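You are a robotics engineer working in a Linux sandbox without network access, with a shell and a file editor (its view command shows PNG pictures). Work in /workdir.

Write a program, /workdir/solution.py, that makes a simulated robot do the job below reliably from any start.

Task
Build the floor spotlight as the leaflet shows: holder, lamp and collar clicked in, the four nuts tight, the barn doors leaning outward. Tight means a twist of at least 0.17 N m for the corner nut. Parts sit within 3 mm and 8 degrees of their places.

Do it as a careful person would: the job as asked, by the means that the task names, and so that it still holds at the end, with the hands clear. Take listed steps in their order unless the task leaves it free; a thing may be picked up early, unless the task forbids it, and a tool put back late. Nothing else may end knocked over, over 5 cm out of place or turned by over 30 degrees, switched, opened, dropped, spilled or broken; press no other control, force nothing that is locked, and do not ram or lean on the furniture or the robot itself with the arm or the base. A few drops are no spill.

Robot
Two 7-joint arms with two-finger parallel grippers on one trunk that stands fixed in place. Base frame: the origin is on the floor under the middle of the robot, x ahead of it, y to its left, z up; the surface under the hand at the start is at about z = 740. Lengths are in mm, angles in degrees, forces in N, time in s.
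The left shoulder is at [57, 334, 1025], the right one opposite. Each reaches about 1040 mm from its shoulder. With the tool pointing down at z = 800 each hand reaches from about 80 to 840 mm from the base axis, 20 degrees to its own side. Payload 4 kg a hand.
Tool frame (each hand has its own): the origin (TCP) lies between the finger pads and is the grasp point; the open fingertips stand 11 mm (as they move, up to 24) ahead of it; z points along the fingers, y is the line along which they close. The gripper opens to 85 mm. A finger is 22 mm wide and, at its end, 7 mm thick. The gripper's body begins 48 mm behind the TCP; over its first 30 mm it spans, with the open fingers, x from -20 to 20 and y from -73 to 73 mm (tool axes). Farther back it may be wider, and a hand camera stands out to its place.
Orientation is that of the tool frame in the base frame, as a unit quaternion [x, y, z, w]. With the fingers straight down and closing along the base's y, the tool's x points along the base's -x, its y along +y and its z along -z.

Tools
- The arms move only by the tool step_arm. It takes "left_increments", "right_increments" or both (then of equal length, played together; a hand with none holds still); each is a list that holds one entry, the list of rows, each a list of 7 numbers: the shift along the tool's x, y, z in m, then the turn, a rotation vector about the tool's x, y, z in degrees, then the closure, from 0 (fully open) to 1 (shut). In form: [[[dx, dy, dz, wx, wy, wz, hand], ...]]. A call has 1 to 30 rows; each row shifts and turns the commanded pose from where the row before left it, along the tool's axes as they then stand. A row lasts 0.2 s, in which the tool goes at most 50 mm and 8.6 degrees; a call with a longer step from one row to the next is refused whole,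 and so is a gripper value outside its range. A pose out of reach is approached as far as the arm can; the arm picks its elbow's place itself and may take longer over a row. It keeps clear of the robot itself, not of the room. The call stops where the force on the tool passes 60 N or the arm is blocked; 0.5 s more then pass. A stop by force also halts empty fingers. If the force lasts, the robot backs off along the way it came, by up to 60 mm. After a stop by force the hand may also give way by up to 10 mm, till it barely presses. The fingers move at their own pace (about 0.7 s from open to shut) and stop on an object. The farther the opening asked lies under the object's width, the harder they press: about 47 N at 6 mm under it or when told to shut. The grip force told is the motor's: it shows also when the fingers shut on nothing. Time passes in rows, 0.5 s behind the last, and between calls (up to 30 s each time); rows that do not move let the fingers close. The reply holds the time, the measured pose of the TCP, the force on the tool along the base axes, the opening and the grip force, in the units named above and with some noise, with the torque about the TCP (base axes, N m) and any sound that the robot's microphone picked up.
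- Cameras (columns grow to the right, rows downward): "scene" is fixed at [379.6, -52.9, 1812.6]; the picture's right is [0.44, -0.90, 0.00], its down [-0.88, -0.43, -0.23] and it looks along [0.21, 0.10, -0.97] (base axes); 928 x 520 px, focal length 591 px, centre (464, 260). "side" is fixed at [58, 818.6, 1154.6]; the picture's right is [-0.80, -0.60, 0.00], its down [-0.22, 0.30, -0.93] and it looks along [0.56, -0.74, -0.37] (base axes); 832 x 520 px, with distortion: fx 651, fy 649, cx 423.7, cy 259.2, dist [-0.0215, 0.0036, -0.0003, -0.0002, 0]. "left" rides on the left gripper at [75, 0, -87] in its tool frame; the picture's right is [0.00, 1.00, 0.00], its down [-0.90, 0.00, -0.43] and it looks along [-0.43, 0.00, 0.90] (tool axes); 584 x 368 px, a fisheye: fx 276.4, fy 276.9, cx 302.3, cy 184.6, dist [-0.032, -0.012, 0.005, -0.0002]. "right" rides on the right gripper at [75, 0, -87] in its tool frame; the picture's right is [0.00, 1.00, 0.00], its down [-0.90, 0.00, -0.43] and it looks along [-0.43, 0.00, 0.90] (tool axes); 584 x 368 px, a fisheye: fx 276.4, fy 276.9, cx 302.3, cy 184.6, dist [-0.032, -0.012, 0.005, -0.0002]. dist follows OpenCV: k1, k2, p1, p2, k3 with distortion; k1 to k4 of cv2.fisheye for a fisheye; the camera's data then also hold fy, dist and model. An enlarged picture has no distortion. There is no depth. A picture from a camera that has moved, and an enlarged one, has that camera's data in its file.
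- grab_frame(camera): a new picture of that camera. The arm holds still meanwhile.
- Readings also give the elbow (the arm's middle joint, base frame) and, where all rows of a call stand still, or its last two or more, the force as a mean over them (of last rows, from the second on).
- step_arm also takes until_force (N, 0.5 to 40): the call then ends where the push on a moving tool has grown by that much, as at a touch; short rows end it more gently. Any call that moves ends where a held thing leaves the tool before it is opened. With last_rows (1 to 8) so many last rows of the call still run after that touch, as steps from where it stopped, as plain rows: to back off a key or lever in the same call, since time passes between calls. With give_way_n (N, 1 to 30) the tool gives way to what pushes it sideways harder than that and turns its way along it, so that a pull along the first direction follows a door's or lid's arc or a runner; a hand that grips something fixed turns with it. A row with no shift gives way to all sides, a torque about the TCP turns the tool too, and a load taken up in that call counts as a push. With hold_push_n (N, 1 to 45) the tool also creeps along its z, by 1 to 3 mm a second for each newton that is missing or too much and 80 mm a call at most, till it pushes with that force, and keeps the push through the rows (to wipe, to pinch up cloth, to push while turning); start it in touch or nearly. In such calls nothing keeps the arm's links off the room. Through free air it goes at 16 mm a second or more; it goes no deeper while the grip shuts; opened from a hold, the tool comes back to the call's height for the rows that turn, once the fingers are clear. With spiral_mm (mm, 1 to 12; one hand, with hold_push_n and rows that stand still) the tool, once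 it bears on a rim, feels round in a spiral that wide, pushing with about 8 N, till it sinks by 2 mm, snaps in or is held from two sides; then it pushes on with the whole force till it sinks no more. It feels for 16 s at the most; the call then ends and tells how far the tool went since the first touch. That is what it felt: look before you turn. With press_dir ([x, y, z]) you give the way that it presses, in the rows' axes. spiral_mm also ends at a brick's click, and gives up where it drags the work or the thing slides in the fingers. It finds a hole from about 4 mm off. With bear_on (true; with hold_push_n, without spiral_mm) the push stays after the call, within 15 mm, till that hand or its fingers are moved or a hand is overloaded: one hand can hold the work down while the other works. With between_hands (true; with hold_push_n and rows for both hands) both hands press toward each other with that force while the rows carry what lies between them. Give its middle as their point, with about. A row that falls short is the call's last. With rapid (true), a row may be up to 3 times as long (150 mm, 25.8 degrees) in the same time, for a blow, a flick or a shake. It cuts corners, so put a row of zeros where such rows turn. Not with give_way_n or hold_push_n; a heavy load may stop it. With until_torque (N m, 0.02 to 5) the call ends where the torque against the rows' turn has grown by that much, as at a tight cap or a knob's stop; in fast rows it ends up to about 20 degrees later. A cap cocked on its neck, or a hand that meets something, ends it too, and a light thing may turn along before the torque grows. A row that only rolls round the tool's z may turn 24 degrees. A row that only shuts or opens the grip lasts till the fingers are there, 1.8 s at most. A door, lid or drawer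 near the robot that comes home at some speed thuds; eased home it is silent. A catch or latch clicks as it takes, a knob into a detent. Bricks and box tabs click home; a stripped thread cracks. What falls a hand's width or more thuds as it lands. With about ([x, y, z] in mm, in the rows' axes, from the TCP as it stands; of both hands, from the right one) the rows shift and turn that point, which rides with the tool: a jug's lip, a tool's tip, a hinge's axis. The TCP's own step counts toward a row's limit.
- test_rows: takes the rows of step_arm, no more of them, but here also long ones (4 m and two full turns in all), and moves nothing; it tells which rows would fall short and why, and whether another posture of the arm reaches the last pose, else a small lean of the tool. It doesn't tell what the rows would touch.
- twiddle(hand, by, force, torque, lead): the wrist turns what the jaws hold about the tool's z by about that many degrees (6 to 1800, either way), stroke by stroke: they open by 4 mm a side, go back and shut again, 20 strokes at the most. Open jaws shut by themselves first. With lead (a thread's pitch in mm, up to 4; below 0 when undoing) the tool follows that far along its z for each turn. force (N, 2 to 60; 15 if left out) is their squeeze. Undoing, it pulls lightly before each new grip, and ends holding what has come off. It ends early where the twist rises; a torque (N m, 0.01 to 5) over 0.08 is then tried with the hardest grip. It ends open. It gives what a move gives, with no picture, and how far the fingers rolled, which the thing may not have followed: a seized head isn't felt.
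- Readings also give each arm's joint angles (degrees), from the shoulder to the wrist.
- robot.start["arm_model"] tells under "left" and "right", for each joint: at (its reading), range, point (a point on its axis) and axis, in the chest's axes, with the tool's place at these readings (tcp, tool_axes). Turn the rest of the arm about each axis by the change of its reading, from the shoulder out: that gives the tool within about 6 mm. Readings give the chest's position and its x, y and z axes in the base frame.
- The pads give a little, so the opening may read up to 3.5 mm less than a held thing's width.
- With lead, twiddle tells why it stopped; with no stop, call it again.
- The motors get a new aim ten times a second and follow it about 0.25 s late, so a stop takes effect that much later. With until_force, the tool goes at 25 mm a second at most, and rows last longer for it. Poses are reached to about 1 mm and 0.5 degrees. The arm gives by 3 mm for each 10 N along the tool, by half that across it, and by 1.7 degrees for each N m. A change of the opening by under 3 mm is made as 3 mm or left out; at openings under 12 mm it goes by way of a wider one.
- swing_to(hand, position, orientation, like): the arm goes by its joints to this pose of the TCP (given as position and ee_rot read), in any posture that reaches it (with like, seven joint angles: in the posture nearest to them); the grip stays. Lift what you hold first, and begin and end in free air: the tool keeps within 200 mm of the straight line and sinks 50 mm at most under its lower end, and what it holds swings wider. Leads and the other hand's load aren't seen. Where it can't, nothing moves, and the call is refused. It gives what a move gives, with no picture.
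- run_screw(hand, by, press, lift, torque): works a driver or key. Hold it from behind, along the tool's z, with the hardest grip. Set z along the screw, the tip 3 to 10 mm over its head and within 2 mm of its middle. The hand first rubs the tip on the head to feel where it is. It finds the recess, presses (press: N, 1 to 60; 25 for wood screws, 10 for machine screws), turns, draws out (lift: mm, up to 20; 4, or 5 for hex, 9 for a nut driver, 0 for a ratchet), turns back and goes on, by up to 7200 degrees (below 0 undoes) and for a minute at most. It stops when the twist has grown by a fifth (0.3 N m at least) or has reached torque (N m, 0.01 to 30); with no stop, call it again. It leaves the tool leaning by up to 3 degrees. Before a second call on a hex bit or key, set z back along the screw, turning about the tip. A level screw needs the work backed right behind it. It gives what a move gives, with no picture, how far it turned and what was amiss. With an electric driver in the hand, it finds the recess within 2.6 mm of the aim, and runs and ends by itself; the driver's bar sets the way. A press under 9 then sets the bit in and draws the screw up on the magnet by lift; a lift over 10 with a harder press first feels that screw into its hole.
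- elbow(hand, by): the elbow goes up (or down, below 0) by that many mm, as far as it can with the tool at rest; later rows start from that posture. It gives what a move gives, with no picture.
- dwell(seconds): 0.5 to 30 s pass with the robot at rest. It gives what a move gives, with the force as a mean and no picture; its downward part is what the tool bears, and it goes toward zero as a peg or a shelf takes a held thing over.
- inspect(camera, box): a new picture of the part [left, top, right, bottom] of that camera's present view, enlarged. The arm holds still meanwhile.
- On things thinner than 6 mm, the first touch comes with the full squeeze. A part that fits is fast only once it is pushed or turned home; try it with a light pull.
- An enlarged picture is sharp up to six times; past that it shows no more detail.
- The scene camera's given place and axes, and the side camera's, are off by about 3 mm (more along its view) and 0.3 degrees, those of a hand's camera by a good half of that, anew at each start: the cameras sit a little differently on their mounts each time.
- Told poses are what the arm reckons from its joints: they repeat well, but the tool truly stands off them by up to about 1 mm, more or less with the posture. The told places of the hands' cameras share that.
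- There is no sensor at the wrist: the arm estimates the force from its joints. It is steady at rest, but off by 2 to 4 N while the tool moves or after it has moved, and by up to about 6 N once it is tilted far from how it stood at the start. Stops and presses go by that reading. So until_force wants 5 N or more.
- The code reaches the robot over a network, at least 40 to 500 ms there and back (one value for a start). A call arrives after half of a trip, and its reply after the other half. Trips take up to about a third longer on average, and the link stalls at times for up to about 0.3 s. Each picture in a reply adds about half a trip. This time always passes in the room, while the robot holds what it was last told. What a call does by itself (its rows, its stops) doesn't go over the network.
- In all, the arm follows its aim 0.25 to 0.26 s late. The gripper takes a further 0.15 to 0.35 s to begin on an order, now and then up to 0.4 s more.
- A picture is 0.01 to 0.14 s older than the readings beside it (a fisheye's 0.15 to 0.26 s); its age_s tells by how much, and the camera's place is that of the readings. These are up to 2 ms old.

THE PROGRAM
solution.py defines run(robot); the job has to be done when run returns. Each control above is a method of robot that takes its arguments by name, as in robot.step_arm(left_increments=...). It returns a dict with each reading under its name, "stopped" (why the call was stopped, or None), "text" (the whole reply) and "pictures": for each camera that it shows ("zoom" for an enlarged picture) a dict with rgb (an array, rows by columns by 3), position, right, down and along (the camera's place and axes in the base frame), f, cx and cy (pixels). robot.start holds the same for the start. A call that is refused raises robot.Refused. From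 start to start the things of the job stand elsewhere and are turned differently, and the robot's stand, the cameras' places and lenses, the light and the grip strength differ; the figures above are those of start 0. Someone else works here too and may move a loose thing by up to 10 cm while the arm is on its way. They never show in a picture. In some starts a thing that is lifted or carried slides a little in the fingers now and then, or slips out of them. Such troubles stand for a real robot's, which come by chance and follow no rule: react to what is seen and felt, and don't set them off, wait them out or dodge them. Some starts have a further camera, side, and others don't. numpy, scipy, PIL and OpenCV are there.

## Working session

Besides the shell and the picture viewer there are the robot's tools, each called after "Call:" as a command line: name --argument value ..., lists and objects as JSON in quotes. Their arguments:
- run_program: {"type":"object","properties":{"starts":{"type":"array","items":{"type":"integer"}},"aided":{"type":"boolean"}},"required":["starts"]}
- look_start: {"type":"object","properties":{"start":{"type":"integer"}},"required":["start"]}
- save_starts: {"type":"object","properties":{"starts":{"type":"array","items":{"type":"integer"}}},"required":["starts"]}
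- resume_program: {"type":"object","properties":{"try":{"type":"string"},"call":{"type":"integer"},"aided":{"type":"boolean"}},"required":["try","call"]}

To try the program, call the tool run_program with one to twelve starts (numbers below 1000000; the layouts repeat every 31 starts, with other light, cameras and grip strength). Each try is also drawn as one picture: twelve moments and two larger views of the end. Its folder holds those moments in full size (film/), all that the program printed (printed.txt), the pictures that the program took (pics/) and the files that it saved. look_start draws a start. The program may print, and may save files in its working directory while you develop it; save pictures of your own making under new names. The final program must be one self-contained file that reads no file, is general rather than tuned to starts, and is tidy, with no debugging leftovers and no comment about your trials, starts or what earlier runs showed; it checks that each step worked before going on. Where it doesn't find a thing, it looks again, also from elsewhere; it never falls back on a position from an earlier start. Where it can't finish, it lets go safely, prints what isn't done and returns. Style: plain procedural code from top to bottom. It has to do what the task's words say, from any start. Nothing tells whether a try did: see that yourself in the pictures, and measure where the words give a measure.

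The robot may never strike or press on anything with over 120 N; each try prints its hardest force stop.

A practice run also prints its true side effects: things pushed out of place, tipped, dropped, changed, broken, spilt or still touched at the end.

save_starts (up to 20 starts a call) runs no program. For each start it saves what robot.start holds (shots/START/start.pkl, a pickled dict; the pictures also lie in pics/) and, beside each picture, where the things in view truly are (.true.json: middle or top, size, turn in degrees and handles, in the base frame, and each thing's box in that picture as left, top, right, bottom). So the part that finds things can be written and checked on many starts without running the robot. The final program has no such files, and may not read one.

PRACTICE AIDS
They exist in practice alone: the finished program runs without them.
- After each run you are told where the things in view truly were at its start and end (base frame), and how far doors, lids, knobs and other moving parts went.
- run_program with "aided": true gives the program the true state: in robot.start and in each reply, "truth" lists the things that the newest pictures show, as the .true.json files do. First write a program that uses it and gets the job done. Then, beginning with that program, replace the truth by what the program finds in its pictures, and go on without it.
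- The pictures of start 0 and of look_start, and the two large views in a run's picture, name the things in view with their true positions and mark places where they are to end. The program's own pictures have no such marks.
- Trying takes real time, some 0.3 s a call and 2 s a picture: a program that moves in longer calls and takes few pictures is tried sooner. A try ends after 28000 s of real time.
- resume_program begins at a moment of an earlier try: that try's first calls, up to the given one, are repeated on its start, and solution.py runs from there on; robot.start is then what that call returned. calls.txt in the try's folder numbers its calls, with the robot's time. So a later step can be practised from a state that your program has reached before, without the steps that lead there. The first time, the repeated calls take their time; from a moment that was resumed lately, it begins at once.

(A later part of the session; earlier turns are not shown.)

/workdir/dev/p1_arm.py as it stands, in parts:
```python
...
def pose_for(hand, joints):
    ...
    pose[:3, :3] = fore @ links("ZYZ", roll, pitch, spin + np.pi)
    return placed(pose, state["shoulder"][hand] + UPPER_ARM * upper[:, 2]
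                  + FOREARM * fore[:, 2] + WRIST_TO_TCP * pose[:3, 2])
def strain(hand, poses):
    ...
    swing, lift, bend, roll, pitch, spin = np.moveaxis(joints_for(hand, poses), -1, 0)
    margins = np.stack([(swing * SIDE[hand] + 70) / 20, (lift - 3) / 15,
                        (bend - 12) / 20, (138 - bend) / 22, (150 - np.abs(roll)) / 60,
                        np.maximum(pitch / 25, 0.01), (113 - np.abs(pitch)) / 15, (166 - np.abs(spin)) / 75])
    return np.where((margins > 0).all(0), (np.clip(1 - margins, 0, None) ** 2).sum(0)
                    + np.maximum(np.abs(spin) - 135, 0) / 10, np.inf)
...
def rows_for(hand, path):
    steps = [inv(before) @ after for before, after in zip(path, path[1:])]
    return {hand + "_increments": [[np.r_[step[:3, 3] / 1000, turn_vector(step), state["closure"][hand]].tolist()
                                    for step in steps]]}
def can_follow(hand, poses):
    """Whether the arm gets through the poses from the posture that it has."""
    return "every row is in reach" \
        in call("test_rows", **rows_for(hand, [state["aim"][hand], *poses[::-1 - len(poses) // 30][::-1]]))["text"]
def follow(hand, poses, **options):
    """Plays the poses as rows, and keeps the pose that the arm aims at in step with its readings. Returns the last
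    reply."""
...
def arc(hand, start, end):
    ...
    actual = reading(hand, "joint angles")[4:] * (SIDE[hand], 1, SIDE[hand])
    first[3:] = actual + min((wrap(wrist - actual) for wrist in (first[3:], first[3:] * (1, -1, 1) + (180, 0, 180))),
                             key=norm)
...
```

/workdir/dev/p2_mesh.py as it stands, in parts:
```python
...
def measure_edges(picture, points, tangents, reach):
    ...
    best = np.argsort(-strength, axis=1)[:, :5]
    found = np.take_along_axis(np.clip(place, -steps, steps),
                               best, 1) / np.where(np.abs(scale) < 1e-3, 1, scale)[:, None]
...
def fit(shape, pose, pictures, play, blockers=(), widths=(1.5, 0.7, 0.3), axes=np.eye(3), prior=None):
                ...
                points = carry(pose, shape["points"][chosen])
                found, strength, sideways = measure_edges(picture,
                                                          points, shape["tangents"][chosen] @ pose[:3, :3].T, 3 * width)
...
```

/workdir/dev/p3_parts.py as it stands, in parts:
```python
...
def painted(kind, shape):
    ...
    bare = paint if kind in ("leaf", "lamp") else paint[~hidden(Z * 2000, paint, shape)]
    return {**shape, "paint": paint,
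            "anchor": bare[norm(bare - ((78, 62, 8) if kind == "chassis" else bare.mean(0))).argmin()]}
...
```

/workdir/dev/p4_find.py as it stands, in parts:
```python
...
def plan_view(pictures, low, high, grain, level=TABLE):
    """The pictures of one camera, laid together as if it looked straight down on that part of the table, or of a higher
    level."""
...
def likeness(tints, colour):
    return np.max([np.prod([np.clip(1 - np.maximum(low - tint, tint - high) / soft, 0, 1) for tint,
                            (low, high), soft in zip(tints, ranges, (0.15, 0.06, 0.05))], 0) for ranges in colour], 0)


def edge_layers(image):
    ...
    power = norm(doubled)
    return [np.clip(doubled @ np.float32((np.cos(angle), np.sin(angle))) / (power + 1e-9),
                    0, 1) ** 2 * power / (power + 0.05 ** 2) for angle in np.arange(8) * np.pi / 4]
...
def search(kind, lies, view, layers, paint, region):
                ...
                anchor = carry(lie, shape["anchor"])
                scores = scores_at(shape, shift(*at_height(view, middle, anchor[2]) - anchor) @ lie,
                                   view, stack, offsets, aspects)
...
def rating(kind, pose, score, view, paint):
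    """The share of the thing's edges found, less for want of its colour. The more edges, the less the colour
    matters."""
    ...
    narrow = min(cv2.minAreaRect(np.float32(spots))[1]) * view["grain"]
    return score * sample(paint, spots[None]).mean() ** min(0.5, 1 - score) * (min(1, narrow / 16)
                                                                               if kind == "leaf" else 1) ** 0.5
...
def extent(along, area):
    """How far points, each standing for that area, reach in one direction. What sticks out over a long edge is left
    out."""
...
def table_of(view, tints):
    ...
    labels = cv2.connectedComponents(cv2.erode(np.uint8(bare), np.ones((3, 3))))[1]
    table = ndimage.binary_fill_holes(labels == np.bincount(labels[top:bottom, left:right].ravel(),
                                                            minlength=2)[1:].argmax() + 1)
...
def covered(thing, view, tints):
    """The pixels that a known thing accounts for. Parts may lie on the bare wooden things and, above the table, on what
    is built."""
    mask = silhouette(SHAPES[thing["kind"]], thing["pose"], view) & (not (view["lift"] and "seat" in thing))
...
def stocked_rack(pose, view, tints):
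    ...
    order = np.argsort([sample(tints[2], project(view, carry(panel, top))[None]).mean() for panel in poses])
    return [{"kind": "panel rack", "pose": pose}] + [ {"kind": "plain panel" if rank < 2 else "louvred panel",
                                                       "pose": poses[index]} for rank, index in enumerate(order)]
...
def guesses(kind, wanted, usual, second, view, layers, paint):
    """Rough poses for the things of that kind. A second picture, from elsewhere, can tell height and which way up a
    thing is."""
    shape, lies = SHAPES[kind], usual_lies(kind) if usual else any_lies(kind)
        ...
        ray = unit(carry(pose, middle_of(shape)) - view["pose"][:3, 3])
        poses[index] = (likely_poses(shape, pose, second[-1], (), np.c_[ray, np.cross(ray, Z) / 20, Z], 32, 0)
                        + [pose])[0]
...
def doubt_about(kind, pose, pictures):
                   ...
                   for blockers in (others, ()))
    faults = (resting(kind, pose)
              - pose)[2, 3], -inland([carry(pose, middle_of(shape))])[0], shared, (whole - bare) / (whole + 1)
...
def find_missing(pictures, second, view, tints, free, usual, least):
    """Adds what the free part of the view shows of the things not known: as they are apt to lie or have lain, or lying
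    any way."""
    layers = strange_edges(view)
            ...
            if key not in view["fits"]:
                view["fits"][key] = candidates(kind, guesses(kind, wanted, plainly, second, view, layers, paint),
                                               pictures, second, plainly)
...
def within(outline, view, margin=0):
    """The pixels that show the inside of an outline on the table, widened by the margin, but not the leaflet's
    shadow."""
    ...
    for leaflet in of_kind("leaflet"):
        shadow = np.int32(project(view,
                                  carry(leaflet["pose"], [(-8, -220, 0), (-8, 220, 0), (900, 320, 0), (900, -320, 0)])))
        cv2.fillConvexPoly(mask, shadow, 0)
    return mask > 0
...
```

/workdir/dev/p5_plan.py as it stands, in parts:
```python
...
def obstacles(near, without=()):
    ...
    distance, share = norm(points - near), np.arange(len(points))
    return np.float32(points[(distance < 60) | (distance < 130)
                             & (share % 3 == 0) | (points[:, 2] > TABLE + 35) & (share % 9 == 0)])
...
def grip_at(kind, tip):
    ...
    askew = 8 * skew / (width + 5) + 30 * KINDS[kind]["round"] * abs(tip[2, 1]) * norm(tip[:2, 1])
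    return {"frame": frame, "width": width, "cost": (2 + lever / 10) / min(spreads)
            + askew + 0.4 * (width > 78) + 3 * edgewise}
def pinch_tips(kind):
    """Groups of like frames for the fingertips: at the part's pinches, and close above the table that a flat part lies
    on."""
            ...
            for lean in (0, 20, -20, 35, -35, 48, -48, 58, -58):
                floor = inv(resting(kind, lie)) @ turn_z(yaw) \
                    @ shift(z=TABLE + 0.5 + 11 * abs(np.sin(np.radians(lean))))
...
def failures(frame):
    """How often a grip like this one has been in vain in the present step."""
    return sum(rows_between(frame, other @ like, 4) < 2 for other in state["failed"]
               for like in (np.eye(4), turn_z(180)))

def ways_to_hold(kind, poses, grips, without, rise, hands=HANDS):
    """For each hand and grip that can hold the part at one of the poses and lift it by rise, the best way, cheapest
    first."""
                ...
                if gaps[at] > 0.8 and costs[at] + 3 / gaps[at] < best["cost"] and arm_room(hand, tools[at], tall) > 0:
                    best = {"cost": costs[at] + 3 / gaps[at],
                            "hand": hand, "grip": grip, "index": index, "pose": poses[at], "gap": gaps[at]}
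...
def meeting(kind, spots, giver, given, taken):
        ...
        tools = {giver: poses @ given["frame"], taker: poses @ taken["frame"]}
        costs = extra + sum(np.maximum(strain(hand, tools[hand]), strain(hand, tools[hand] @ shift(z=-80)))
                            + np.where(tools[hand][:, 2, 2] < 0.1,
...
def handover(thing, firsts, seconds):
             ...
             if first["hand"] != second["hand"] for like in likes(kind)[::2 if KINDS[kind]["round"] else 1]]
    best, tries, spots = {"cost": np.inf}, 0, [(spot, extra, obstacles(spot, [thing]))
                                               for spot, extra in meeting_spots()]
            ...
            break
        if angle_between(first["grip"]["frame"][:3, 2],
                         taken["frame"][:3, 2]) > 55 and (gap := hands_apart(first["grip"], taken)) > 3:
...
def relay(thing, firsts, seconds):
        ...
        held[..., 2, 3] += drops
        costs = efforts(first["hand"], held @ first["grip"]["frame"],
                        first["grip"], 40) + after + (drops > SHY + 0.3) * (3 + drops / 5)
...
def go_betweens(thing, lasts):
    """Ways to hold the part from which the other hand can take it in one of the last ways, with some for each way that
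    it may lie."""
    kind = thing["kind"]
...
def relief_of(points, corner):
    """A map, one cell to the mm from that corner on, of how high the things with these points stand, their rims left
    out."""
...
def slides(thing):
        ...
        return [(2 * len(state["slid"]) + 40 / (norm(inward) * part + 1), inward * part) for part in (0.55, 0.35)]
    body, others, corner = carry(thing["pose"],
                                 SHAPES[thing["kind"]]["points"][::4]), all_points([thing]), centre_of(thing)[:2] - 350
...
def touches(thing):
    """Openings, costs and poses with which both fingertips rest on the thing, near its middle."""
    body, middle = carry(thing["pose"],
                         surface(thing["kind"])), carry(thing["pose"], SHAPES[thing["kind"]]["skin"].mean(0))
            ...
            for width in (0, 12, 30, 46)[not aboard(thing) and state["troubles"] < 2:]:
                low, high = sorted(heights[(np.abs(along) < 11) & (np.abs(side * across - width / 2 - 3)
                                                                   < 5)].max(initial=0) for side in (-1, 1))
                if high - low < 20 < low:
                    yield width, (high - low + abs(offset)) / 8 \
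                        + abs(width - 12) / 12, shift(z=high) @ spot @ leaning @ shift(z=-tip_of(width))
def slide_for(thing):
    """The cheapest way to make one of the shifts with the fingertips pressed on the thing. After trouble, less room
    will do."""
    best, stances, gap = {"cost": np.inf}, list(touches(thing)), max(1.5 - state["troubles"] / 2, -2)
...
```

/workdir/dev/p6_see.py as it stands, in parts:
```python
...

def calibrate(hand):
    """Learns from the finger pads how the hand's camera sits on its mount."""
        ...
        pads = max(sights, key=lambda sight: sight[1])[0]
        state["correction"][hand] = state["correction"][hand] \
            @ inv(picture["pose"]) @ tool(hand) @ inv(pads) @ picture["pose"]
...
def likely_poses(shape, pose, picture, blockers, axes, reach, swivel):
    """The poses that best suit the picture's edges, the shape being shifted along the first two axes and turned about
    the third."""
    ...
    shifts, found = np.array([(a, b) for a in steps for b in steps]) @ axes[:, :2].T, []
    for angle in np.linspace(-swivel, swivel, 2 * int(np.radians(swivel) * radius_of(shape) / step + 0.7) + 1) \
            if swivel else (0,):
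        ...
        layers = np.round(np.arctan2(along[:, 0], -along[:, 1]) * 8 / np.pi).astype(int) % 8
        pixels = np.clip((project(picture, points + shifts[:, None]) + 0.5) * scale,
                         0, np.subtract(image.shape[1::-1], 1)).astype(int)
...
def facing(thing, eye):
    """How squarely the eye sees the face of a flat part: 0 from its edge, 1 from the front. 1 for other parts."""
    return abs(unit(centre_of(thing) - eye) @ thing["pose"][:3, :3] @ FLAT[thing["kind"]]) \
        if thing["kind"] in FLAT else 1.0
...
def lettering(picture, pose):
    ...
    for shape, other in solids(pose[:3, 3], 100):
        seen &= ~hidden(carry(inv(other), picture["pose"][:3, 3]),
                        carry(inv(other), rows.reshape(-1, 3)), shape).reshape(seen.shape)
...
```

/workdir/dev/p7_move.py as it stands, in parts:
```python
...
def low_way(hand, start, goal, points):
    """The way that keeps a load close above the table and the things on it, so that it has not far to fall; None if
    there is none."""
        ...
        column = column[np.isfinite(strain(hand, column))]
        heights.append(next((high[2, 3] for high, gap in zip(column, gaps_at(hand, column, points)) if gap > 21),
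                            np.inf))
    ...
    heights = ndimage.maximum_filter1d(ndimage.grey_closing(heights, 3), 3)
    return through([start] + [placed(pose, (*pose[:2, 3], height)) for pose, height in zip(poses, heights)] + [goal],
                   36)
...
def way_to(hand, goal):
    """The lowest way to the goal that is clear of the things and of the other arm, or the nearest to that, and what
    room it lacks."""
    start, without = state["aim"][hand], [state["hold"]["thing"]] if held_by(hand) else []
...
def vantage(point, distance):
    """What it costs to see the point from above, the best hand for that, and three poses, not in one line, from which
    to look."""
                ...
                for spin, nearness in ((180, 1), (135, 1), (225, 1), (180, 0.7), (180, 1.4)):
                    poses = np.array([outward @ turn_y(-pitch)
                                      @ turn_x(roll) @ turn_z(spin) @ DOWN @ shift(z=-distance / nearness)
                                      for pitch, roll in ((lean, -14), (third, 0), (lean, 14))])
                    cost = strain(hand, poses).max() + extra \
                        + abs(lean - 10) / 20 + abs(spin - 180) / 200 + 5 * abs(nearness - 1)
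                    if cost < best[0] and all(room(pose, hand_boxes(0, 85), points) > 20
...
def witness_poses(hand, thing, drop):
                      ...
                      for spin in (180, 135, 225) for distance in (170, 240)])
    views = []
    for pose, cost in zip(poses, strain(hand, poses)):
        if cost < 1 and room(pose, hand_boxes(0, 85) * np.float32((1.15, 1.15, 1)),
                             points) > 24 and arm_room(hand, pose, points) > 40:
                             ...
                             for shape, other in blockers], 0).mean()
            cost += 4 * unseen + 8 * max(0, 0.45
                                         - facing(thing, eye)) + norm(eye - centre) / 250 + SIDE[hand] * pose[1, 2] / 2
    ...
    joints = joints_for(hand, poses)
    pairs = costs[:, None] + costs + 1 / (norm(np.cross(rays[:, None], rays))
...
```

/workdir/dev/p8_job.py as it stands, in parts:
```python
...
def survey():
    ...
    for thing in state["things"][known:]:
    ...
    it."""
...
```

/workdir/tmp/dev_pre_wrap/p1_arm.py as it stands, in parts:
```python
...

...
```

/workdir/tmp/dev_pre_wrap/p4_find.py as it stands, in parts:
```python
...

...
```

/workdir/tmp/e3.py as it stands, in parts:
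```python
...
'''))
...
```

```bash
cd /workdir && cat > tmp/e8.py <<'E'
import re
def fix(p,*pairs):
    """Replaces the statement that begins with the given text."""
    import ast
    p='/workdir/dev/'+p
    for start,new in pairs:
        s=open(p).read(); L=s.split('\n'); hits=[i for i,l in enumerate(L) if l.strip().startswith(start)]
        assert len(hits)==1,(p,start,hits)
        a=hits[0]; b=a; ind=L[a][:len(L[a])-len(L[a].lstrip())]
        def open_(t): return sum(t.count(c) for c in '([{')-sum(t.count(c) for c in ')]}')
        if start.startswith('"""'):
            while '\n'.join(L[a:b+1]).count('"""')<2: b+=1
        else:
            while open_('\n'.join(L[a:b+1])) or L[b].endswith('\\'): b+=1
        L[a:b+1]=[ind+l for l in new.split('\n')]; open(p,'w').write('\n'.join(L))
    ast.parse(open(p).read())
fix('p1_arm.py',
('return placed(pose, state["shoulder"]','''wrist = state["shoulder"][hand] + UPPER_ARM * upper[:, 2] + FOREARM * fore[:, 2]
return placed(pose, wrist + WRIST_TO_TCP * pose[:3, 2])'''),
('margins = np.stack','''margins = np.stack([(swing * SIDE[hand] + 70) / 20, (lift - 3) / 15, (bend - 12) / 20, (138 - bend) / 22,
                    (150 - np.abs(roll)) / 60, np.maximum(pitch / 25, 0.01), (113 - np.abs(pitch)) / 15,
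                    (166 - np.abs(spin)) / 75])'''),
('return np.where((margins','''cost = (np.clip(1 - margins, 0, None) ** 2).sum(0) + np.maximum(np.abs(spin) - 135, 0) / 10
return np.where((margins > 0).all(0), cost, np.inf)'''),
('return {hand + "_increments"','''rows = [np.r_[step[:3, 3] / 1000, turn_vector(step), state["closure"][hand]].tolist() for step in steps]
return {hand + "_increments": [rows]}'''),
('return "every row is in reach"','''path = [state["aim"][hand], *poses[::-1 - len(poses) // 30][::-1]]
return "every row is in reach" in call("test_rows", **rows_for(hand, path))["text"]'''),
('"""Plays the poses as rows','"""Plays the poses as rows, and keeps the arm\'s aim in step with its readings. Returns the last reply."""'),
('first[3:] = actual','''wrists = first[3:], first[3:] * (1, -1, 1) + (180, 0, 180)
first[3:] = actual + min((wrap(wrist - actual) for wrist in wrists), key=norm)'''))
fix('p2_mesh.py',
('found = np.take_along_axis','''scale = np.where(np.abs(scale) < 1e-3, 1, scale)
found = np.take_along_axis(np.clip(place, -steps, steps), best, 1) / scale[:, None]'''),
('found, strength, sideways = measure_edges','''tangents = shape["tangents"][chosen] @ pose[:3, :3].T
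found, strength, sideways = measure_edges(picture, points, tangents, 3 * width)'''))
fix('p3_parts.py',
('return {**shape, "paint"','''mark = (78, 62, 8) if kind == "chassis" else bare.mean(0)
return {**shape, "paint": paint, "anchor": bare[norm(bare - mark).argmin()]}'''))
fix('p4_find.py',
('"""The pictures of one camera','"""One camera\'s pictures, joined as if it looked straight down on that part of the table or of a higher level."""'),
('return np.max([np.prod','''return np.max([np.prod([np.clip(1 - np.maximum(low - tint, tint - high) / soft, 0, 1)
                        for tint, (low, high), soft in zip(tints, ranges, (0.15, 0.06, 0.05))], 0)
               for ranges in colour], 0)'''),
('return [np.clip(doubled','''return [np.clip(doubled @ np.float32((np.cos(angle), np.sin(angle))) / (power + 1e-9), 0, 1) ** 2
        * power / (power + 0.05 ** 2) for angle in np.arange(8) * np.pi / 4]'''),
('scores = scores_at(shape','''pose = shift(*at_height(view, middle, anchor[2]) - anchor) @ lie
scores = scores_at(shape, pose, view, stack, offsets, aspects)'''),
('"""The share of the thing\'s edges found','"""The share of the edges found, less for want of the thing\'s colour. The more edges, the less that matters."""'),
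('return score * sample(paint','''breadth = min(1, narrow / 16) if kind == "leaf" else 1
return score * sample(paint, spots[None]).mean() ** min(0.5, 1 - score) * breadth ** 0.5'''),
('"""How far points, each standing','"""How far points, each standing for that area, reach one way, without what sticks out over a long edge."""'),
('table = ndimage.binary_fill_holes','''largest = np.bincount(labels[top:bottom, left:right].ravel(), minlength=2)[1:].argmax() + 1
table = ndimage.binary_fill_holes(labels == largest)'''),
('"""The pixels that a known thing accounts','''"""The pixels that a known thing accounts for.
Parts may lie on the bare wooden things and, above the table, on what is built."""'''),
('return [{"kind": "panel rack"','''kinds = ["plain panel"] * 2 + ["louvred panel"] * 2
panels = [{"kind": kind, "pose": poses[index]} for kind, index in zip(kinds, order)]
return [{"kind": "panel rack", "pose": pose}] + panels'''),
('"""Rough poses for the things','''"""Rough poses for the things of that kind.
A second picture, from elsewhere, can tell height and which way up a thing is."""'''),
('poses[index] = (likely_poses','''axes = np.c_[ray, np.cross(ray, Z) / 20, Z]
poses[index] = (likely_poses(shape, pose, second[-1], (), axes, 32, 0) + [pose])[0]'''),
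('faults = (resting','''sunk, outside = (resting(kind, pose) - pose)[2, 3], -inland([carry(pose, middle_of(shape))])[0]
faults = sunk, outside, shared, (whole - bare) / (whole + 1)'''),
('"""Adds what the free part','''"""Adds what the free part of the view shows of the things not known:
as they are apt to lie or have lain, or lying any way."""'''),
('view["fits"][key] = candidates','''poses = guesses(kind, wanted, plainly, second, view, layers, paint)
view["fits"][key] = candidates(kind, poses, pictures, second, plainly)'''),
('"""The pixels that show the inside','"""The pixels within an outline on the table, widened by the margin, but not those behind the leaflet."""'),
('shadow = np.int32(project','''shadow = carry(leaflet["pose"], [(-8, -220, 0), (-8, 220, 0), (900, 320, 0), (900, -320, 0)])'''),
('cv2.fillConvexPoly(mask, shadow','cv2.fillConvexPoly(mask, np.int32(project(view, shadow)), 0)'))
fix('p5_plan.py',
('return np.float32(points[(distance','''tall = points[:, 2] > TABLE + 35
return np.float32(points[(distance < 60) | (distance < 130) & (share % 3 == 0) | tall & (share % 9 == 0)])'''),
('return {"frame": frame, "width": width, "cost"','''cost = (2 + lever / 10) / min(spreads) + askew + 0.4 * (width > 78) + 3 * edgewise
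return {"frame": frame, "width": width, "cost": cost}'''),
('"""Groups of like frames','"""Groups of like frames for the fingertips: at the part\'s pinches, and just above the table that it lies on."""'),
('floor = inv(resting','''height = TABLE + 0.5 + 11 * abs(np.sin(np.radians(lean)))
floor = inv(resting(kind, lie)) @ turn_z(yaw) @ shift(z=height)'''),
('return sum(rows_between(frame','''return sum(rows_between(frame, other @ like, 4) < 2
           for other in state["failed"] for like in (np.eye(4), turn_z(180)))'''),
('"""For each hand and grip that can hold','"""Each hand\'s and grip\'s best way to hold the part at one of the poses and lift it by rise, cheapest first."""'),
('best = {"cost": costs[at] + 3 / gaps[at],','''best = {"cost": costs[at] + 3 / gaps[at], "hand": hand, "grip": grip, "index": index,
        "pose": poses[at], "gap": gaps[at]}'''),
('costs = extra + sum(np.maximum(strain','''costs = np.full(len(poses), extra, float)
for hand in HANDS:
    costs += np.maximum(strain(hand, tools[hand]), strain(hand, tools[hand] @ shift(z=-80)))
    costs += np.where(tools[hand][:, 2, 2] < 0.1, 0.5 * (1 + SIDE[hand] * tools[hand][:, 1, 2]), np.inf)'''),
('best, tries, spots = ','''spots = [(spot, extra, obstacles(spot, [thing])) for spot, extra in meeting_spots()]
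best, tries = {"cost": np.inf}, 0'''),
('if angle_between(first["grip"]["frame"][:3, 2],','''opposed = angle_between(first["grip"]["frame"][:3, 2], taken["frame"][:3, 2]) > 55
if opposed and (gap := hands_apart(first["grip"], taken)) > 3:'''),
('costs = efforts(first["hand"], held','''costs = efforts(first["hand"], held @ first["grip"]["frame"], first["grip"], 40) + after
costs += (drops > SHY + 0.3) * (3 + drops / 5)'''),
('"""Ways to hold the part from which','''"""Ways to hold the part from which the other hand can take it in one of the last ways,
with some for each way that it may lie."""'''),
('"""A map, one cell','"""A map, a cell to the mm from that corner on, of how high the things with these points stand, bar their rims."""'),
('body, others, corner = ','''body = carry(thing["pose"], SHAPES[thing["kind"]]["points"][::4])
others, corner = all_points([thing]), centre_of(thing)[:2] - 350'''),
('body, middle = carry','''body = carry(thing["pose"], surface(thing["kind"]))
middle = carry(thing["pose"], SHAPES[thing["kind"]]["skin"].mean(0))'''),
('low, high = sorted(heights','''under = [(np.abs(along) < 11) & (np.abs(side * across - width / 2 - 3) < 5) for side in (-1, 1)]
low, high = sorted(heights[finger].max(initial=0) for finger in under)'''),
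('yield width, (high - low','''cost = (high - low + abs(offset)) / 8 + abs(width - 12) / 12
yield width, cost, shift(z=high) @ spot @ leaning @ shift(z=-tip_of(width))'''),
('"""The cheapest way to make one of the shifts','''"""The cheapest way to make one of the shifts with the fingertips pressed on the thing.
After trouble, less room will do."""'''))
fix('p6_see.py',
('state["correction"][hand] = ','''error = inv(picture["pose"]) @ tool(hand) @ inv(pads) @ picture["pose"]
state["correction"][hand] = state["correction"][hand] @ error'''),
('"""The poses that best suit','"""The poses that best suit the picture\'s edges, shifted along the first two axes and turned about the third."""'),
('for angle in np.linspace(-swivel','''count = 2 * int(np.radians(swivel) * radius_of(shape) / step + 0.7) + 1
for angle in np.linspace(-swivel, swivel, count):'''),
('pixels = np.clip((project(picture, points + shifts','''pixels = (project(picture, points + shifts[:, None]) + 0.5) * scale
pixels = np.clip(pixels, 0, np.subtract(image.shape[1::-1], 1)).astype(int)'''),
('return abs(unit(centre_of(thing) - eye)','''if thing["kind"] not in FLAT:
    return 1.0
return abs(unit(centre_of(thing) - eye) @ thing["pose"][:3, :3] @ FLAT[thing["kind"]])'''),
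('seen &= ~hidden','''eye = carry(inv(other), picture["pose"][:3, 3])
seen &= ~hidden(eye, carry(inv(other), rows.reshape(-1, 3)), shape).reshape(seen.shape)'''))
fix('p7_move.py',
('"""The way that keeps a load','"""The way, if any, that keeps a load close above the table and the things on it, so that it has not far to fall."""'),
('heights.append(next(','''clear = (high[2, 3] for high, gap in zip(column, gaps_at(hand, column, points)) if gap > 21)
heights.append(next(clear, np.inf))'''),
('return through([start] + [placed','''poses = [placed(pose, (*pose[:2, 3], height)) for pose, height in zip(poses, heights)]
return through([start, *poses, goal], 36)'''),
('"""The lowest way to the goal','''"""The lowest way to the goal that is clear of the things and of the other arm, or the nearest to that,
and the room that it lacks."""'''),
('"""What it costs to see the point','"""The cost of seeing the point from above, the best hand for that, and three poses for it, not in one line."""'),
('poses = np.array([outward @ turn_y(-pitch)','''stance = turn_z(spin) @ DOWN @ shift(z=-distance / nearness)
poses = np.array([outward @ turn_y(-pitch) @ turn_x(roll) @ stance
                  for pitch, roll in ((lean, -14), (third, 0), (lean, 14))])'''),
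('cost = strain(hand, poses).max() + extra','''cost = strain(hand, poses).max() + extra
cost += abs(lean - 10) / 20 + abs(spin - 180) / 200 + 5 * abs(nearness - 1)'''),
('views = []','views, boxes = [], hand_boxes(0, 85) * np.float32((1.15, 1.15, 1))'),
('if cost < 1 and room(pose','if cost < 1 and room(pose, boxes, points) > 24 and arm_room(hand, pose, points) > 40:'),
('cost += 4 * unseen','''edgewise = max(0, 0.45 - facing(thing, eye))
cost += 4 * unseen + 8 * edgewise + norm(eye - centre) / 250 + SIDE[hand] * pose[1, 2] / 2'''),
('pairs = costs[:, None] + costs','''parallax = norm(np.cross(rays[:, None], rays))
pairs = costs[:, None] + costs + 1 / (parallax + 0.02) + norm(joints[:, None] - joints) / 120'''))
fix('p8_job.py',
('thing.update(survey=','''thing["survey"] = state["readings"]["time"]
thing["unsure"] = known > 0 or thing.get("unsure") or thing["kind"] in ("leaf", "lamp", "mount")'''),
('"""Sets a thing to its pose as seen','''"""Sets a thing to its pose as seen from nearby.
The scene camera's error, thus known, is taken off what it saw with it."""'''),
('flat = min(angle_between(thing','''lies = (*KINDS[thing["kind"]]["lies"], np.eye(4))
flat = min(angle_between(thing["pose"][2, :3], lie[2, :3]) for lie in lies) < 3'''),
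('for farther in likely_poses','''shape, swivel = SHAPES[marker["kind"]], min(0.6 * reach, 44)
for farther in likely_poses(shape, before, picture, blockers_of(marker), np.eye(3), reach, swivel):'''),
('picture, mounts = look','''picture = look(hand, carry(state["chassis"]["pose"], Z * 90), 105)
mounts = [mount for mount in of_kind("mount") if "seat" in mount]'''),
('if not assembly_in(scene_part','''picture = scene_part(project(scene, decks()[1]) / scene["image"].shape[1::-1] - 0.17)
if not assembly_in(picture, state["chassis"], 110):'''),
('press(hand, [here] * 6','''stroke = straight(here, shift(*plan["slide"]) @ here, max(3, norm(plan["slide"]) / 19))
press(hand, [here] * 6 + stroke, 9, until_force=18)'''),
('options = [[shift(*spot) @ resting','''options = [[shift(*spot) @ resting(kind, turn_z(yaw) @ placed(lie, (0, 0, 0)))
            for lie in lies for yaw in range(0, 360, 30)]
           for lies in (KINDS[kind]["lies"], [thing["pose"]]) for spot in spots]'''))
fix('p9_seat.py',
('"""Brings the free hand near','"""Brings the free hand near the one that holds a part. Returns that hand with each pose to look from."""'),
('seen, score = locate(host','''play = (1.5, 1.5, 1.5, 0.1, 0.1, 0.2) if pictures else (1.5, 1.5, 0.5, 0.1, 0.1, 1.5)
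seen, score = locate(host, [picture], 3, play, swivel=0)'''),
('aside = raised(hand','''bulky = step["kind"] in ("mount", "collar")
aside = raised(hand, shift(*unit(hover[:3, 0] * (1, 1, 0)) * -65) @ hover, 0) if bulky else None'''),
('if swung or not gripped','''place = shift(z=step["proud"]) @ seat_of(step) @ step["like"]
if swung or not gripped(hand, hold["grip"]) \\
        or not ways_to_hold(step["kind"], [place], [hold["grip"]], [thing], 0, [hand]):'''),
('follow(hand, straight(state["aim"][hand], inside','''descent = straight(state["aim"][hand], inside, 1.3) + straight(inside, below, max(1.5, depth / 20))
follow(hand, descent, until_force=6)'''),
('pose, score = max((pose, score), locate(','''farther = locate(thing, pictures, 15, (3, 3, 3, 6, 6, 6), slide_axes(hand), 35)
pose, score = max((pose, score), farther, key=lambda sight: sight[1])'''),
('way = min(ways, key=','way = min(ways, key=lambda way: price(way) + norm(centre_of(part) - state["shoulder"][way["hand"]]) / 25)'),
('"""Rolls the hand through','''"""Rolls the hand through the poses with open fingers, then with the hardest grip.
Tells whether the nut adds the twist asked for."""'''),
('state.update(robot=robot','''state.update(robot=robot, readings=dict(robot.start), things=[], refuted=[], haunts=[], grips={}, hold=None,
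             clicks=0, troubles=0, astray=False, correction=dict.fromkeys(HANDS, np.eye(4)),
             closure=dict.fromkeys(HANDS, 0.0))'''),
('state["lenses"] = ','''state["lenses"] = {"scene": pictures["scene"]}'''),
('calibrate(hand)','''calibrate(hand)'''))
exec(open('/workdir/tmp/ed.py').read())
edit('p9_seat.py',('''{"scene": pictures["scene"]}
''','''{"scene": pictures["scene"]}
    for hand in HANDS:
        state["lenses"][hand] = {**pictures[hand], "mount": inv(tool(hand)) @ camera_pose(pictures[hand])}
'''))
E
python3 tmp/e8.py; sed -n '1,16p' tmp/e8.py > tmp/fix.py; dev/build.sh final; python3 dev/unused.py; awk 'length>120{print FILENAME": "$0}' dev/p[1-9]*.py; cat tmp/st3.py | head -30
```

```text
2618 solution.py
unused {'run', 'CHORD', 'CHORD_NORMAL', 'painted'}
shadows kind_of {'loose'}
# regression: replay all make_sure studies of runs, compare with what the run found (next checkpoint)
import sys,os,re; runs=sys.argv[1:]
exec(open('/workdir/tmp/ck.py').read())
sys.path.insert(0,'/workdir/tmp'); import sv
tot=0
for run in runs:
    log=open(f'/workdir/runs/{run}/log.txt').read(); cks=sorted(int(f[2:6]) for f in os.listdir('/workdir/runs/'+run) if f.startswith('ck')); lines={int(l.split()[0]):l for l in open(f'/workdir/runs/{run}/calls.txt') if 'inspect' in l}
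    for n in [int(x) for x in re.findall(r'> make_sure #(\d+)',log)][:9]:
        nxt=[c for c in cks if c>n]; cs=[c for c in lines if c>n][:3]
        if not nxt or len(cs)<3 or cs[2]>nxt[0]: continue
        load(run,nxt[0]); after=state['things']; step=load(run,n)
        thing=next(t for t in loose(step['kind']) if t.get('unsure')); forget(thing); point=centre_of(thing); sh=SHAPES[thing['kind']]; half=radius_of(sh)+55 if int(run[:3])>38 else 100
        b=bottom_of(thing); point[2]=b if b>TABLE+5 and norm((point-decks()[0])[:2])<110 else TABLE
        hand='left' if 'left' in lines[cs[0]] else vantage(point+10*Z,max(180,1.8*half))[1]; pictures=[as_picture(sv.pic(run,c),state['correction'][hand]) for c in cs]; views=[]; state['readings'][hand+'_grip_width']=85
        for p in pictures:
            views.append(plan_view([p],point[:2]-half,point[:2]+half,1.0,point[2])); t=p['pose']@inv(state['correction'][hand])@inv(state['lenses'][hand]['mount'])
            views[-1]['image'][silhouette(hand_solid(hand)[0],t,views[-1])]=0
        known=len(state['things']); t0=time.time(); read_close_up(pictures,views); tot+=1
        new,old=state['things'][known:],after[known:]; d=lambda L:[(t['kind'],*centre_of(t).round().astype(int).tolist(),round(angle_between(t['pose'][:3,2],Z))) for t in L]
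        if len(new)!=len(old) or any(min([apart(t['kind'],t['pose'],o['pose']) for o in old if o['kind']==t['kind']],default=99)>3 for t in new): print(run,n,'new',d(new),'old',d(old),'%.0fs'%(time.time()-t0),flush=True)
print(tot)
```

```bash
cd /workdir && export OMP_NUM_THREADS=1 OPENBLAS_NUM_THREADS=1 && (python3 tmp/g1.py 1 3 5 22 24 > tmp/g1a.txt 2>&1 & python3 tmp/st3.py 048_start337 048_start334 > tmp/g1b.txt 2>&1; python3 tmp/w2.py 046/315 >> tmp/g1b.txt 2>&1; wait); cat tmp/g1a.txt tmp/g1b.txt | cut -c1-250; sed -n '/^def assembly_in/,/^def seat_of/p;/^def slide_clear/,/^def pass_over/p;/^def put_aside/,/^# ---/p;/^def begin/,$p' solution.py
```

```text
{'holder': 176, 'reflector': 154, 'ring': 154, 'lens': 154, 'nut': 176, 'lamp': 472, 'louvred panel': 186, 'plain panel': 186, 'mount': 22, 'collar': 148, 'filter': 176, 'leaf': 1356} 3.3143906593322754
1 lamp:lR5/w43/g3/c10 ring:lR30/w56/g20/c6 leaf:lH8/w30/g25/c8 leaf:lH8/w30/g14/c9 leaf:lH20/w30/g18/c10 leaf:SLIDE148/c2 28
3 lamp:lR4/w19/g3/c28 leaf:lR8/w30/g25/c13 leaf:lR8/w30/g15/c13 leaf:lH0/w30/g25/c9 leaf:lH20/w30/g2/c11 30
5 hold:lR30/w24/g25/c6 lamp:lH17/w13/g25/c9 ring:lR60/w56/g25/c9 louv:lD30/w3/g8/c5 leaf:rH8/w30/g25/c11 leaf:lH0/w30/g25/c9 leaf:lR9/w59/g8/c17 leaf:SLIDE40/c1 28
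22 lamp:rH8/w13/g25/c9 filt:SLIDE164/c3 leaf:lH8/w30/g25/c8 leaf:lH17/w30/g5/c12 leaf:lH25/w59/g1/c15 leaf:SLIDE28/c5 40
24 lamp:lR0/w15/g17/c8 leaf:lH58/w30/g2/c11 leaf:lR20/w30/g25/c13 leaf:SLIDE32/c0 leaf:SLIDE256/c5 34
18
046/315  6
20
def assembly_in(picture, marker, reach):
    """Tells whether the picture shows that part of what is built, and corrects the pose of the whole by it."""
    before, play = marker["pose"], (2, 2, 0.7, 0.15, 0.15, 2)
    pose, score = locate(marker, [picture], 14, play, swivel=3)
    if score < 0.5 or reach > 30:
        shape, swivel = SHAPES[marker["kind"]], min(0.6 * reach, 44)
        for farther in likely_poses(shape, before, picture, blockers_of(marker), np.eye(3), reach, swivel):
            place_assembly(marker, farther)
            farther, better = locate(marker, [picture], 10, play, swivel=reach / 20)
            pose, score = (farther, better) if better > score + 0.08 else (pose, score)
    place_assembly(marker, pose if enough(score) else before)
    state["chassis"].pop("survey", None)
    return enough(score)


def sees_assembly(hand):
    """Looks at what is built from where the hand is: at the mount, once that hides the chassis."""
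    picture = look(hand, carry(state["chassis"]["pose"], Z * 90), 105)
    mounts = [mount for mount in of_kind("mount") if "seat" in mount]
    return any(assembly_in(picture, marker, 30) for marker in mounts + [state["chassis"]])


def refine_assembly(hand):
    if not sees_assembly(hand):
        state["astray"] = True
        raise Trouble("the chassis is not where it was")


def regain_assembly():
    """Takes the hands up and away, and looks from above where the chassis now stands."""
    for hand in HANDS:
        line(hand, aloft(hand, state["aim"][hand]), 15)
        park(hand)
    scene, state["astray"] = as_picture(state["lenses"]["scene"]), False
    picture = scene_part(project(scene, decks()[1]) / scene["image"].shape[1::-1] - 0.17)
    if not assembly_in(picture, state["chassis"], 110):
        raise Trouble("the chassis is not to be seen from above")


def seat_of(step):
def slide_clear(thing, plan):
    """Presses the fingertips on the thing and draws it along the table. It then has to be found anew."""
    hand, grip = plan["first"]["hand"], plan["first"]["grip"]
    start = thing["pose"] @ grip["frame"]
    state["slid"].append(plan["slide"])
    set_grip(hand, grip["width"])
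    travel(hand, shift(z=8) @ start @ shift(z=-25))
    line(hand, shift(z=8) @ start, 5, until_force=8)
    line(hand, shift(z=-16) @ state["aim"][hand], 4, until_force=5)
    thing.update(views=[], unsure=True)
    if tool(hand)[2, 3] < start[2, 3] + 4:
        here = state["aim"][hand]
        stroke = straight(here, shift(*plan["slide"]) @ here, max(3, norm(plan["slide"]) / 19))
        press(hand, [here] * 6 + stroke, 9, until_force=18)
        thing["pose"] = shift(*(tool(hand) - start)[:2, 3]) @ thing["pose"]
    line(hand, shift(z=8) @ state["aim"][hand])
    line(hand, state["aim"][hand] @ shift(z=-35), 12)
    if len(state["slid"]) % 3 == 2:
        vary_grips(thing["kind"])


def pass_over(plan):
def put_aside():
    """Sets the part in the hand down: where on the table it was taken from, else on a free place."""
    hold = state["hold"]
    thing, kind = hold["thing"], hold["thing"]["kind"]
    spots = [spot for spot, _ in free_spots(kind, [thing])[:200:5]]
    options = [[shift(*spot) @ resting(kind, turn_z(yaw) @ placed(lie, (0, 0, 0)))
                for lie in lies for yaw in range(0, 360, 30)]
               for lies in (KINDS[kind]["lies"], [thing["pose"]]) for spot in spots]
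    for poses in options if aboard({**thing, "pose": hold["origin"]}) else [[hold["origin"]]] + options:
        for way in ways_to_hold(kind, shift(z=SHY) @ poses, [hold["grip"]], [thing], 40, [hold["hand"]]):
            set_down(way)
            thing["unsure"] = True
            return
    lower_and_let_go(shift(z=TABLE - tool(hold["hand"])[2, 3]) @ state["aim"][hold["hand"]])


# ---------------------------------------------------------------- seating a part
def begin(robot):
    pictures = robot.start["pictures"]
    state.update(robot=robot, readings=dict(robot.start), things=[], refuted=[], haunts=[], grips={}, hold=None,
                 clicks=0, troubles=0, astray=False, correction=dict.fromkeys(HANDS, np.eye(4)),
                 closure=dict.fromkeys(HANDS, 0.0))
    state["look at"] = []
    state["steps"] = [{**step, "clicks": sum(bool(other["push"]) for other in STEPS[:index + 1]) * bool(step["push"]),
                       "done": False} for index, step in enumerate(STEPS)]
    state["shoulder"] = {hand: np.array(robot.start["chest position"]) + (60, 330 * SIDE[hand], 0) for hand in HANDS}
    state["aim"] = {hand: tool(hand) for hand in HANDS}
    state["lenses"] = {"scene": pictures["scene"]}
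    for hand in HANDS:
        state["lenses"][hand] = {**pictures[hand], "mount": inv(tool(hand)) @ camera_pose(pictures[hand])}
    for hand in HANDS:
        calibrate(hand)
    find_chassis()


def work_at(step):
    """Acts till the step is done or has gone wrong too often."""
    state.update(troubles=0, failed=[], slid=[], changes=[])
    troubled = False
    for _ in range(100):
        try:
            if troubled:
                recover()
            troubled = False
            advance(step)
        except (Trouble, state["robot"].Refused) as trouble:
            print("%s: %s" % (step["kind"], trouble))
            state["troubles"], troubled = state["troubles"] + 1, True
        if step["done"]:
            return
        if state["troubles"] > 12:
            break
    raise Trouble("the %s could not be fitted" % step["kind"])


def finish():
    """Sets down what is still in a hand, and takes both hands clear."""
    for attempt in range(3):
        try:
            if attempt:
                recover()
            if state["hold"]:
                put_aside()
            for hand in HANDS:
                park(hand)
            return
        except (Trouble, state["robot"].Refused) as trouble:
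            print(trouble)


def run(robot):
    """Takes the steps in their order, and goes no further than one that cannot be done."""
    try:
        begin(robot)
        for step in state["steps"]:
            work_at(step)
    except (Trouble, robot.Refused) as trouble:
        print(trouble)
    finish()
    left = [step["kind"] for step in state["steps"] if not step["done"]]
    print("Not done: " + ", ".join(left) if left else "The spotlight is built.")
```

```bash
cd /workdir && cat dev/build.sh && ls runs | tail -15
```

```text
#!/bin/bash
# usage: build.sh final | build.sh dev [STOP] [RESUME.pkl] [extra.py]
cd /workdir
cat dev/p[1-9]_*.py > solution.py
if [ "$1" = dev ]; then
  echo "STOP=${2:-None}; RESUME='${3:+/workdir/$3}'; TRACED='survey pick_up pass_over set_down put_home refine tighten study make_sure recover slide_clear click_in put_aside find_chassis regain_assembly check_seat seek call_witness feel_in holds_twist'.split()" >> solution.py
  cat dev/harness.py >> solution.py
  [ -n "$4" ] && cat $4 >> solution.py
fi
python3 -c "import ast;ast.parse(open('/workdir/solution.py').read())" && wc -l solution.py
046_start328
046_start329
047_start277
048_start330
048_start331
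048_start332
048_start333
048_start334
048_start337
048_start340
048_start341
048_start342
048_start344
048_start345
048_start355
```

```bash
cd /workdir && cat tmp/x_h.py && dev/build.sh dev "" "" tmp/x_h.py
```

```text
LIMIT=5400
MOST=12
START=int(os.getcwd().split("start")[-1])
if START==277: ONLY={277:[0,1]}
_begin2=begin
def begin(robot):
    _begin2(robot)
    if START%2:
        for s in state["steps"]:
            if s["kind"] not in FLAT: s["missed"]=3
2741 solution.py
```

Call:
run_program --starts '[277]' --aided true

```text
start 277: the program ran to its end; ended at 196 s after 142 calls; force stops 0; side effects: none; picture: runs/049_start277/film.png
truly, at the start (base frame, mm): spotlight chassis middle [577.0, -114.0, 806.0], turned 179.0 degrees; reflector middle [818.0, 159.0, 755.0], turned -25.0 degrees; spill ring middle [855.0, 297.0, 750.0], turned 1.0 degrees; louvred panel middle [565.0, 54.0, 786.0], turned -98.0 degrees; plain panel middle [607.0, 48.0, 786.0], turned -98.0 degrees; louvred panel middle [648.0, 42.0, 786.0], turned -98.0 degrees; plain panel middle [690.0, 37.0, 786.0], turned -98.0 degrees; lens mount middle [744.0, -361.0, 755.0], turned 8.0 degrees; stepped lens middle [859.0, -474.0, 749.0], turned -72.0 degrees; amber filter middle [471.0, -358.0, 752.0], turned -42.0 degrees; barn door leaf middle [501.0, 225.0, 744.0], turned -126.0 degrees; barn door leaf middle [599.0, 312.0, 744.0], turned -127.0 degrees; barn door leaf middle [684.0, 341.0, 744.0], turned 177.0 degrees; barn door leaf middle [813.0, 78.0, 752.0], turned -170.0 degrees; lamp holder middle [741.0, -70.0, 752.0], turned 117.0 degrees; lamp capsule middle [783.0, -211.0, 747.0], turned 122.0 degrees
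truly, at the end (base frame, mm): spotlight chassis middle [577.0, -114.0, 806.0], turned 179.0 degrees; reflector middle [578.0, -115.0, 789.0], turned 4.0 degrees; spill ring middle [855.0, 297.0, 750.0], turned 1.0 degrees; louvred panel middle [565.0, 54.0, 786.0], turned -98.0 degrees; plain panel middle [607.0, 48.0, 786.0], turned -98.0 degrees; louvred panel middle [648.0, 42.0, 786.0], turned -98.0 degrees; plain panel middle [690.0, 37.0, 786.0], turned -98.0 degrees; lens mount middle [744.0, -361.0, 755.0], turned 8.0 degrees; stepped lens middle [859.0, -474.0, 749.0], turned -72.0 degrees; amber filter middle [471.0, -358.0, 752.0], turned -42.0 degrees; barn door leaf middle [501.0, 225.0, 744.0], turned -126.0 degrees; barn door leaf middle [599.0, 312.0, 744.0], turned -127.0 degrees; barn door leaf middle [684.0, 341.0, 744.0], turned 177.0 degrees; barn door leaf middle [813.0, 78.0, 752.0], turned -170.0 degrees; lamp holder middle [577.0, -114.0, 786.0], turned 116.0 degrees; lamp capsule middle [783.0, -211.0, 747.0], turned 122.0 degrees
The spotlight is built.
calls 142 sim 196 real 289 cpu 14 steps 20
```

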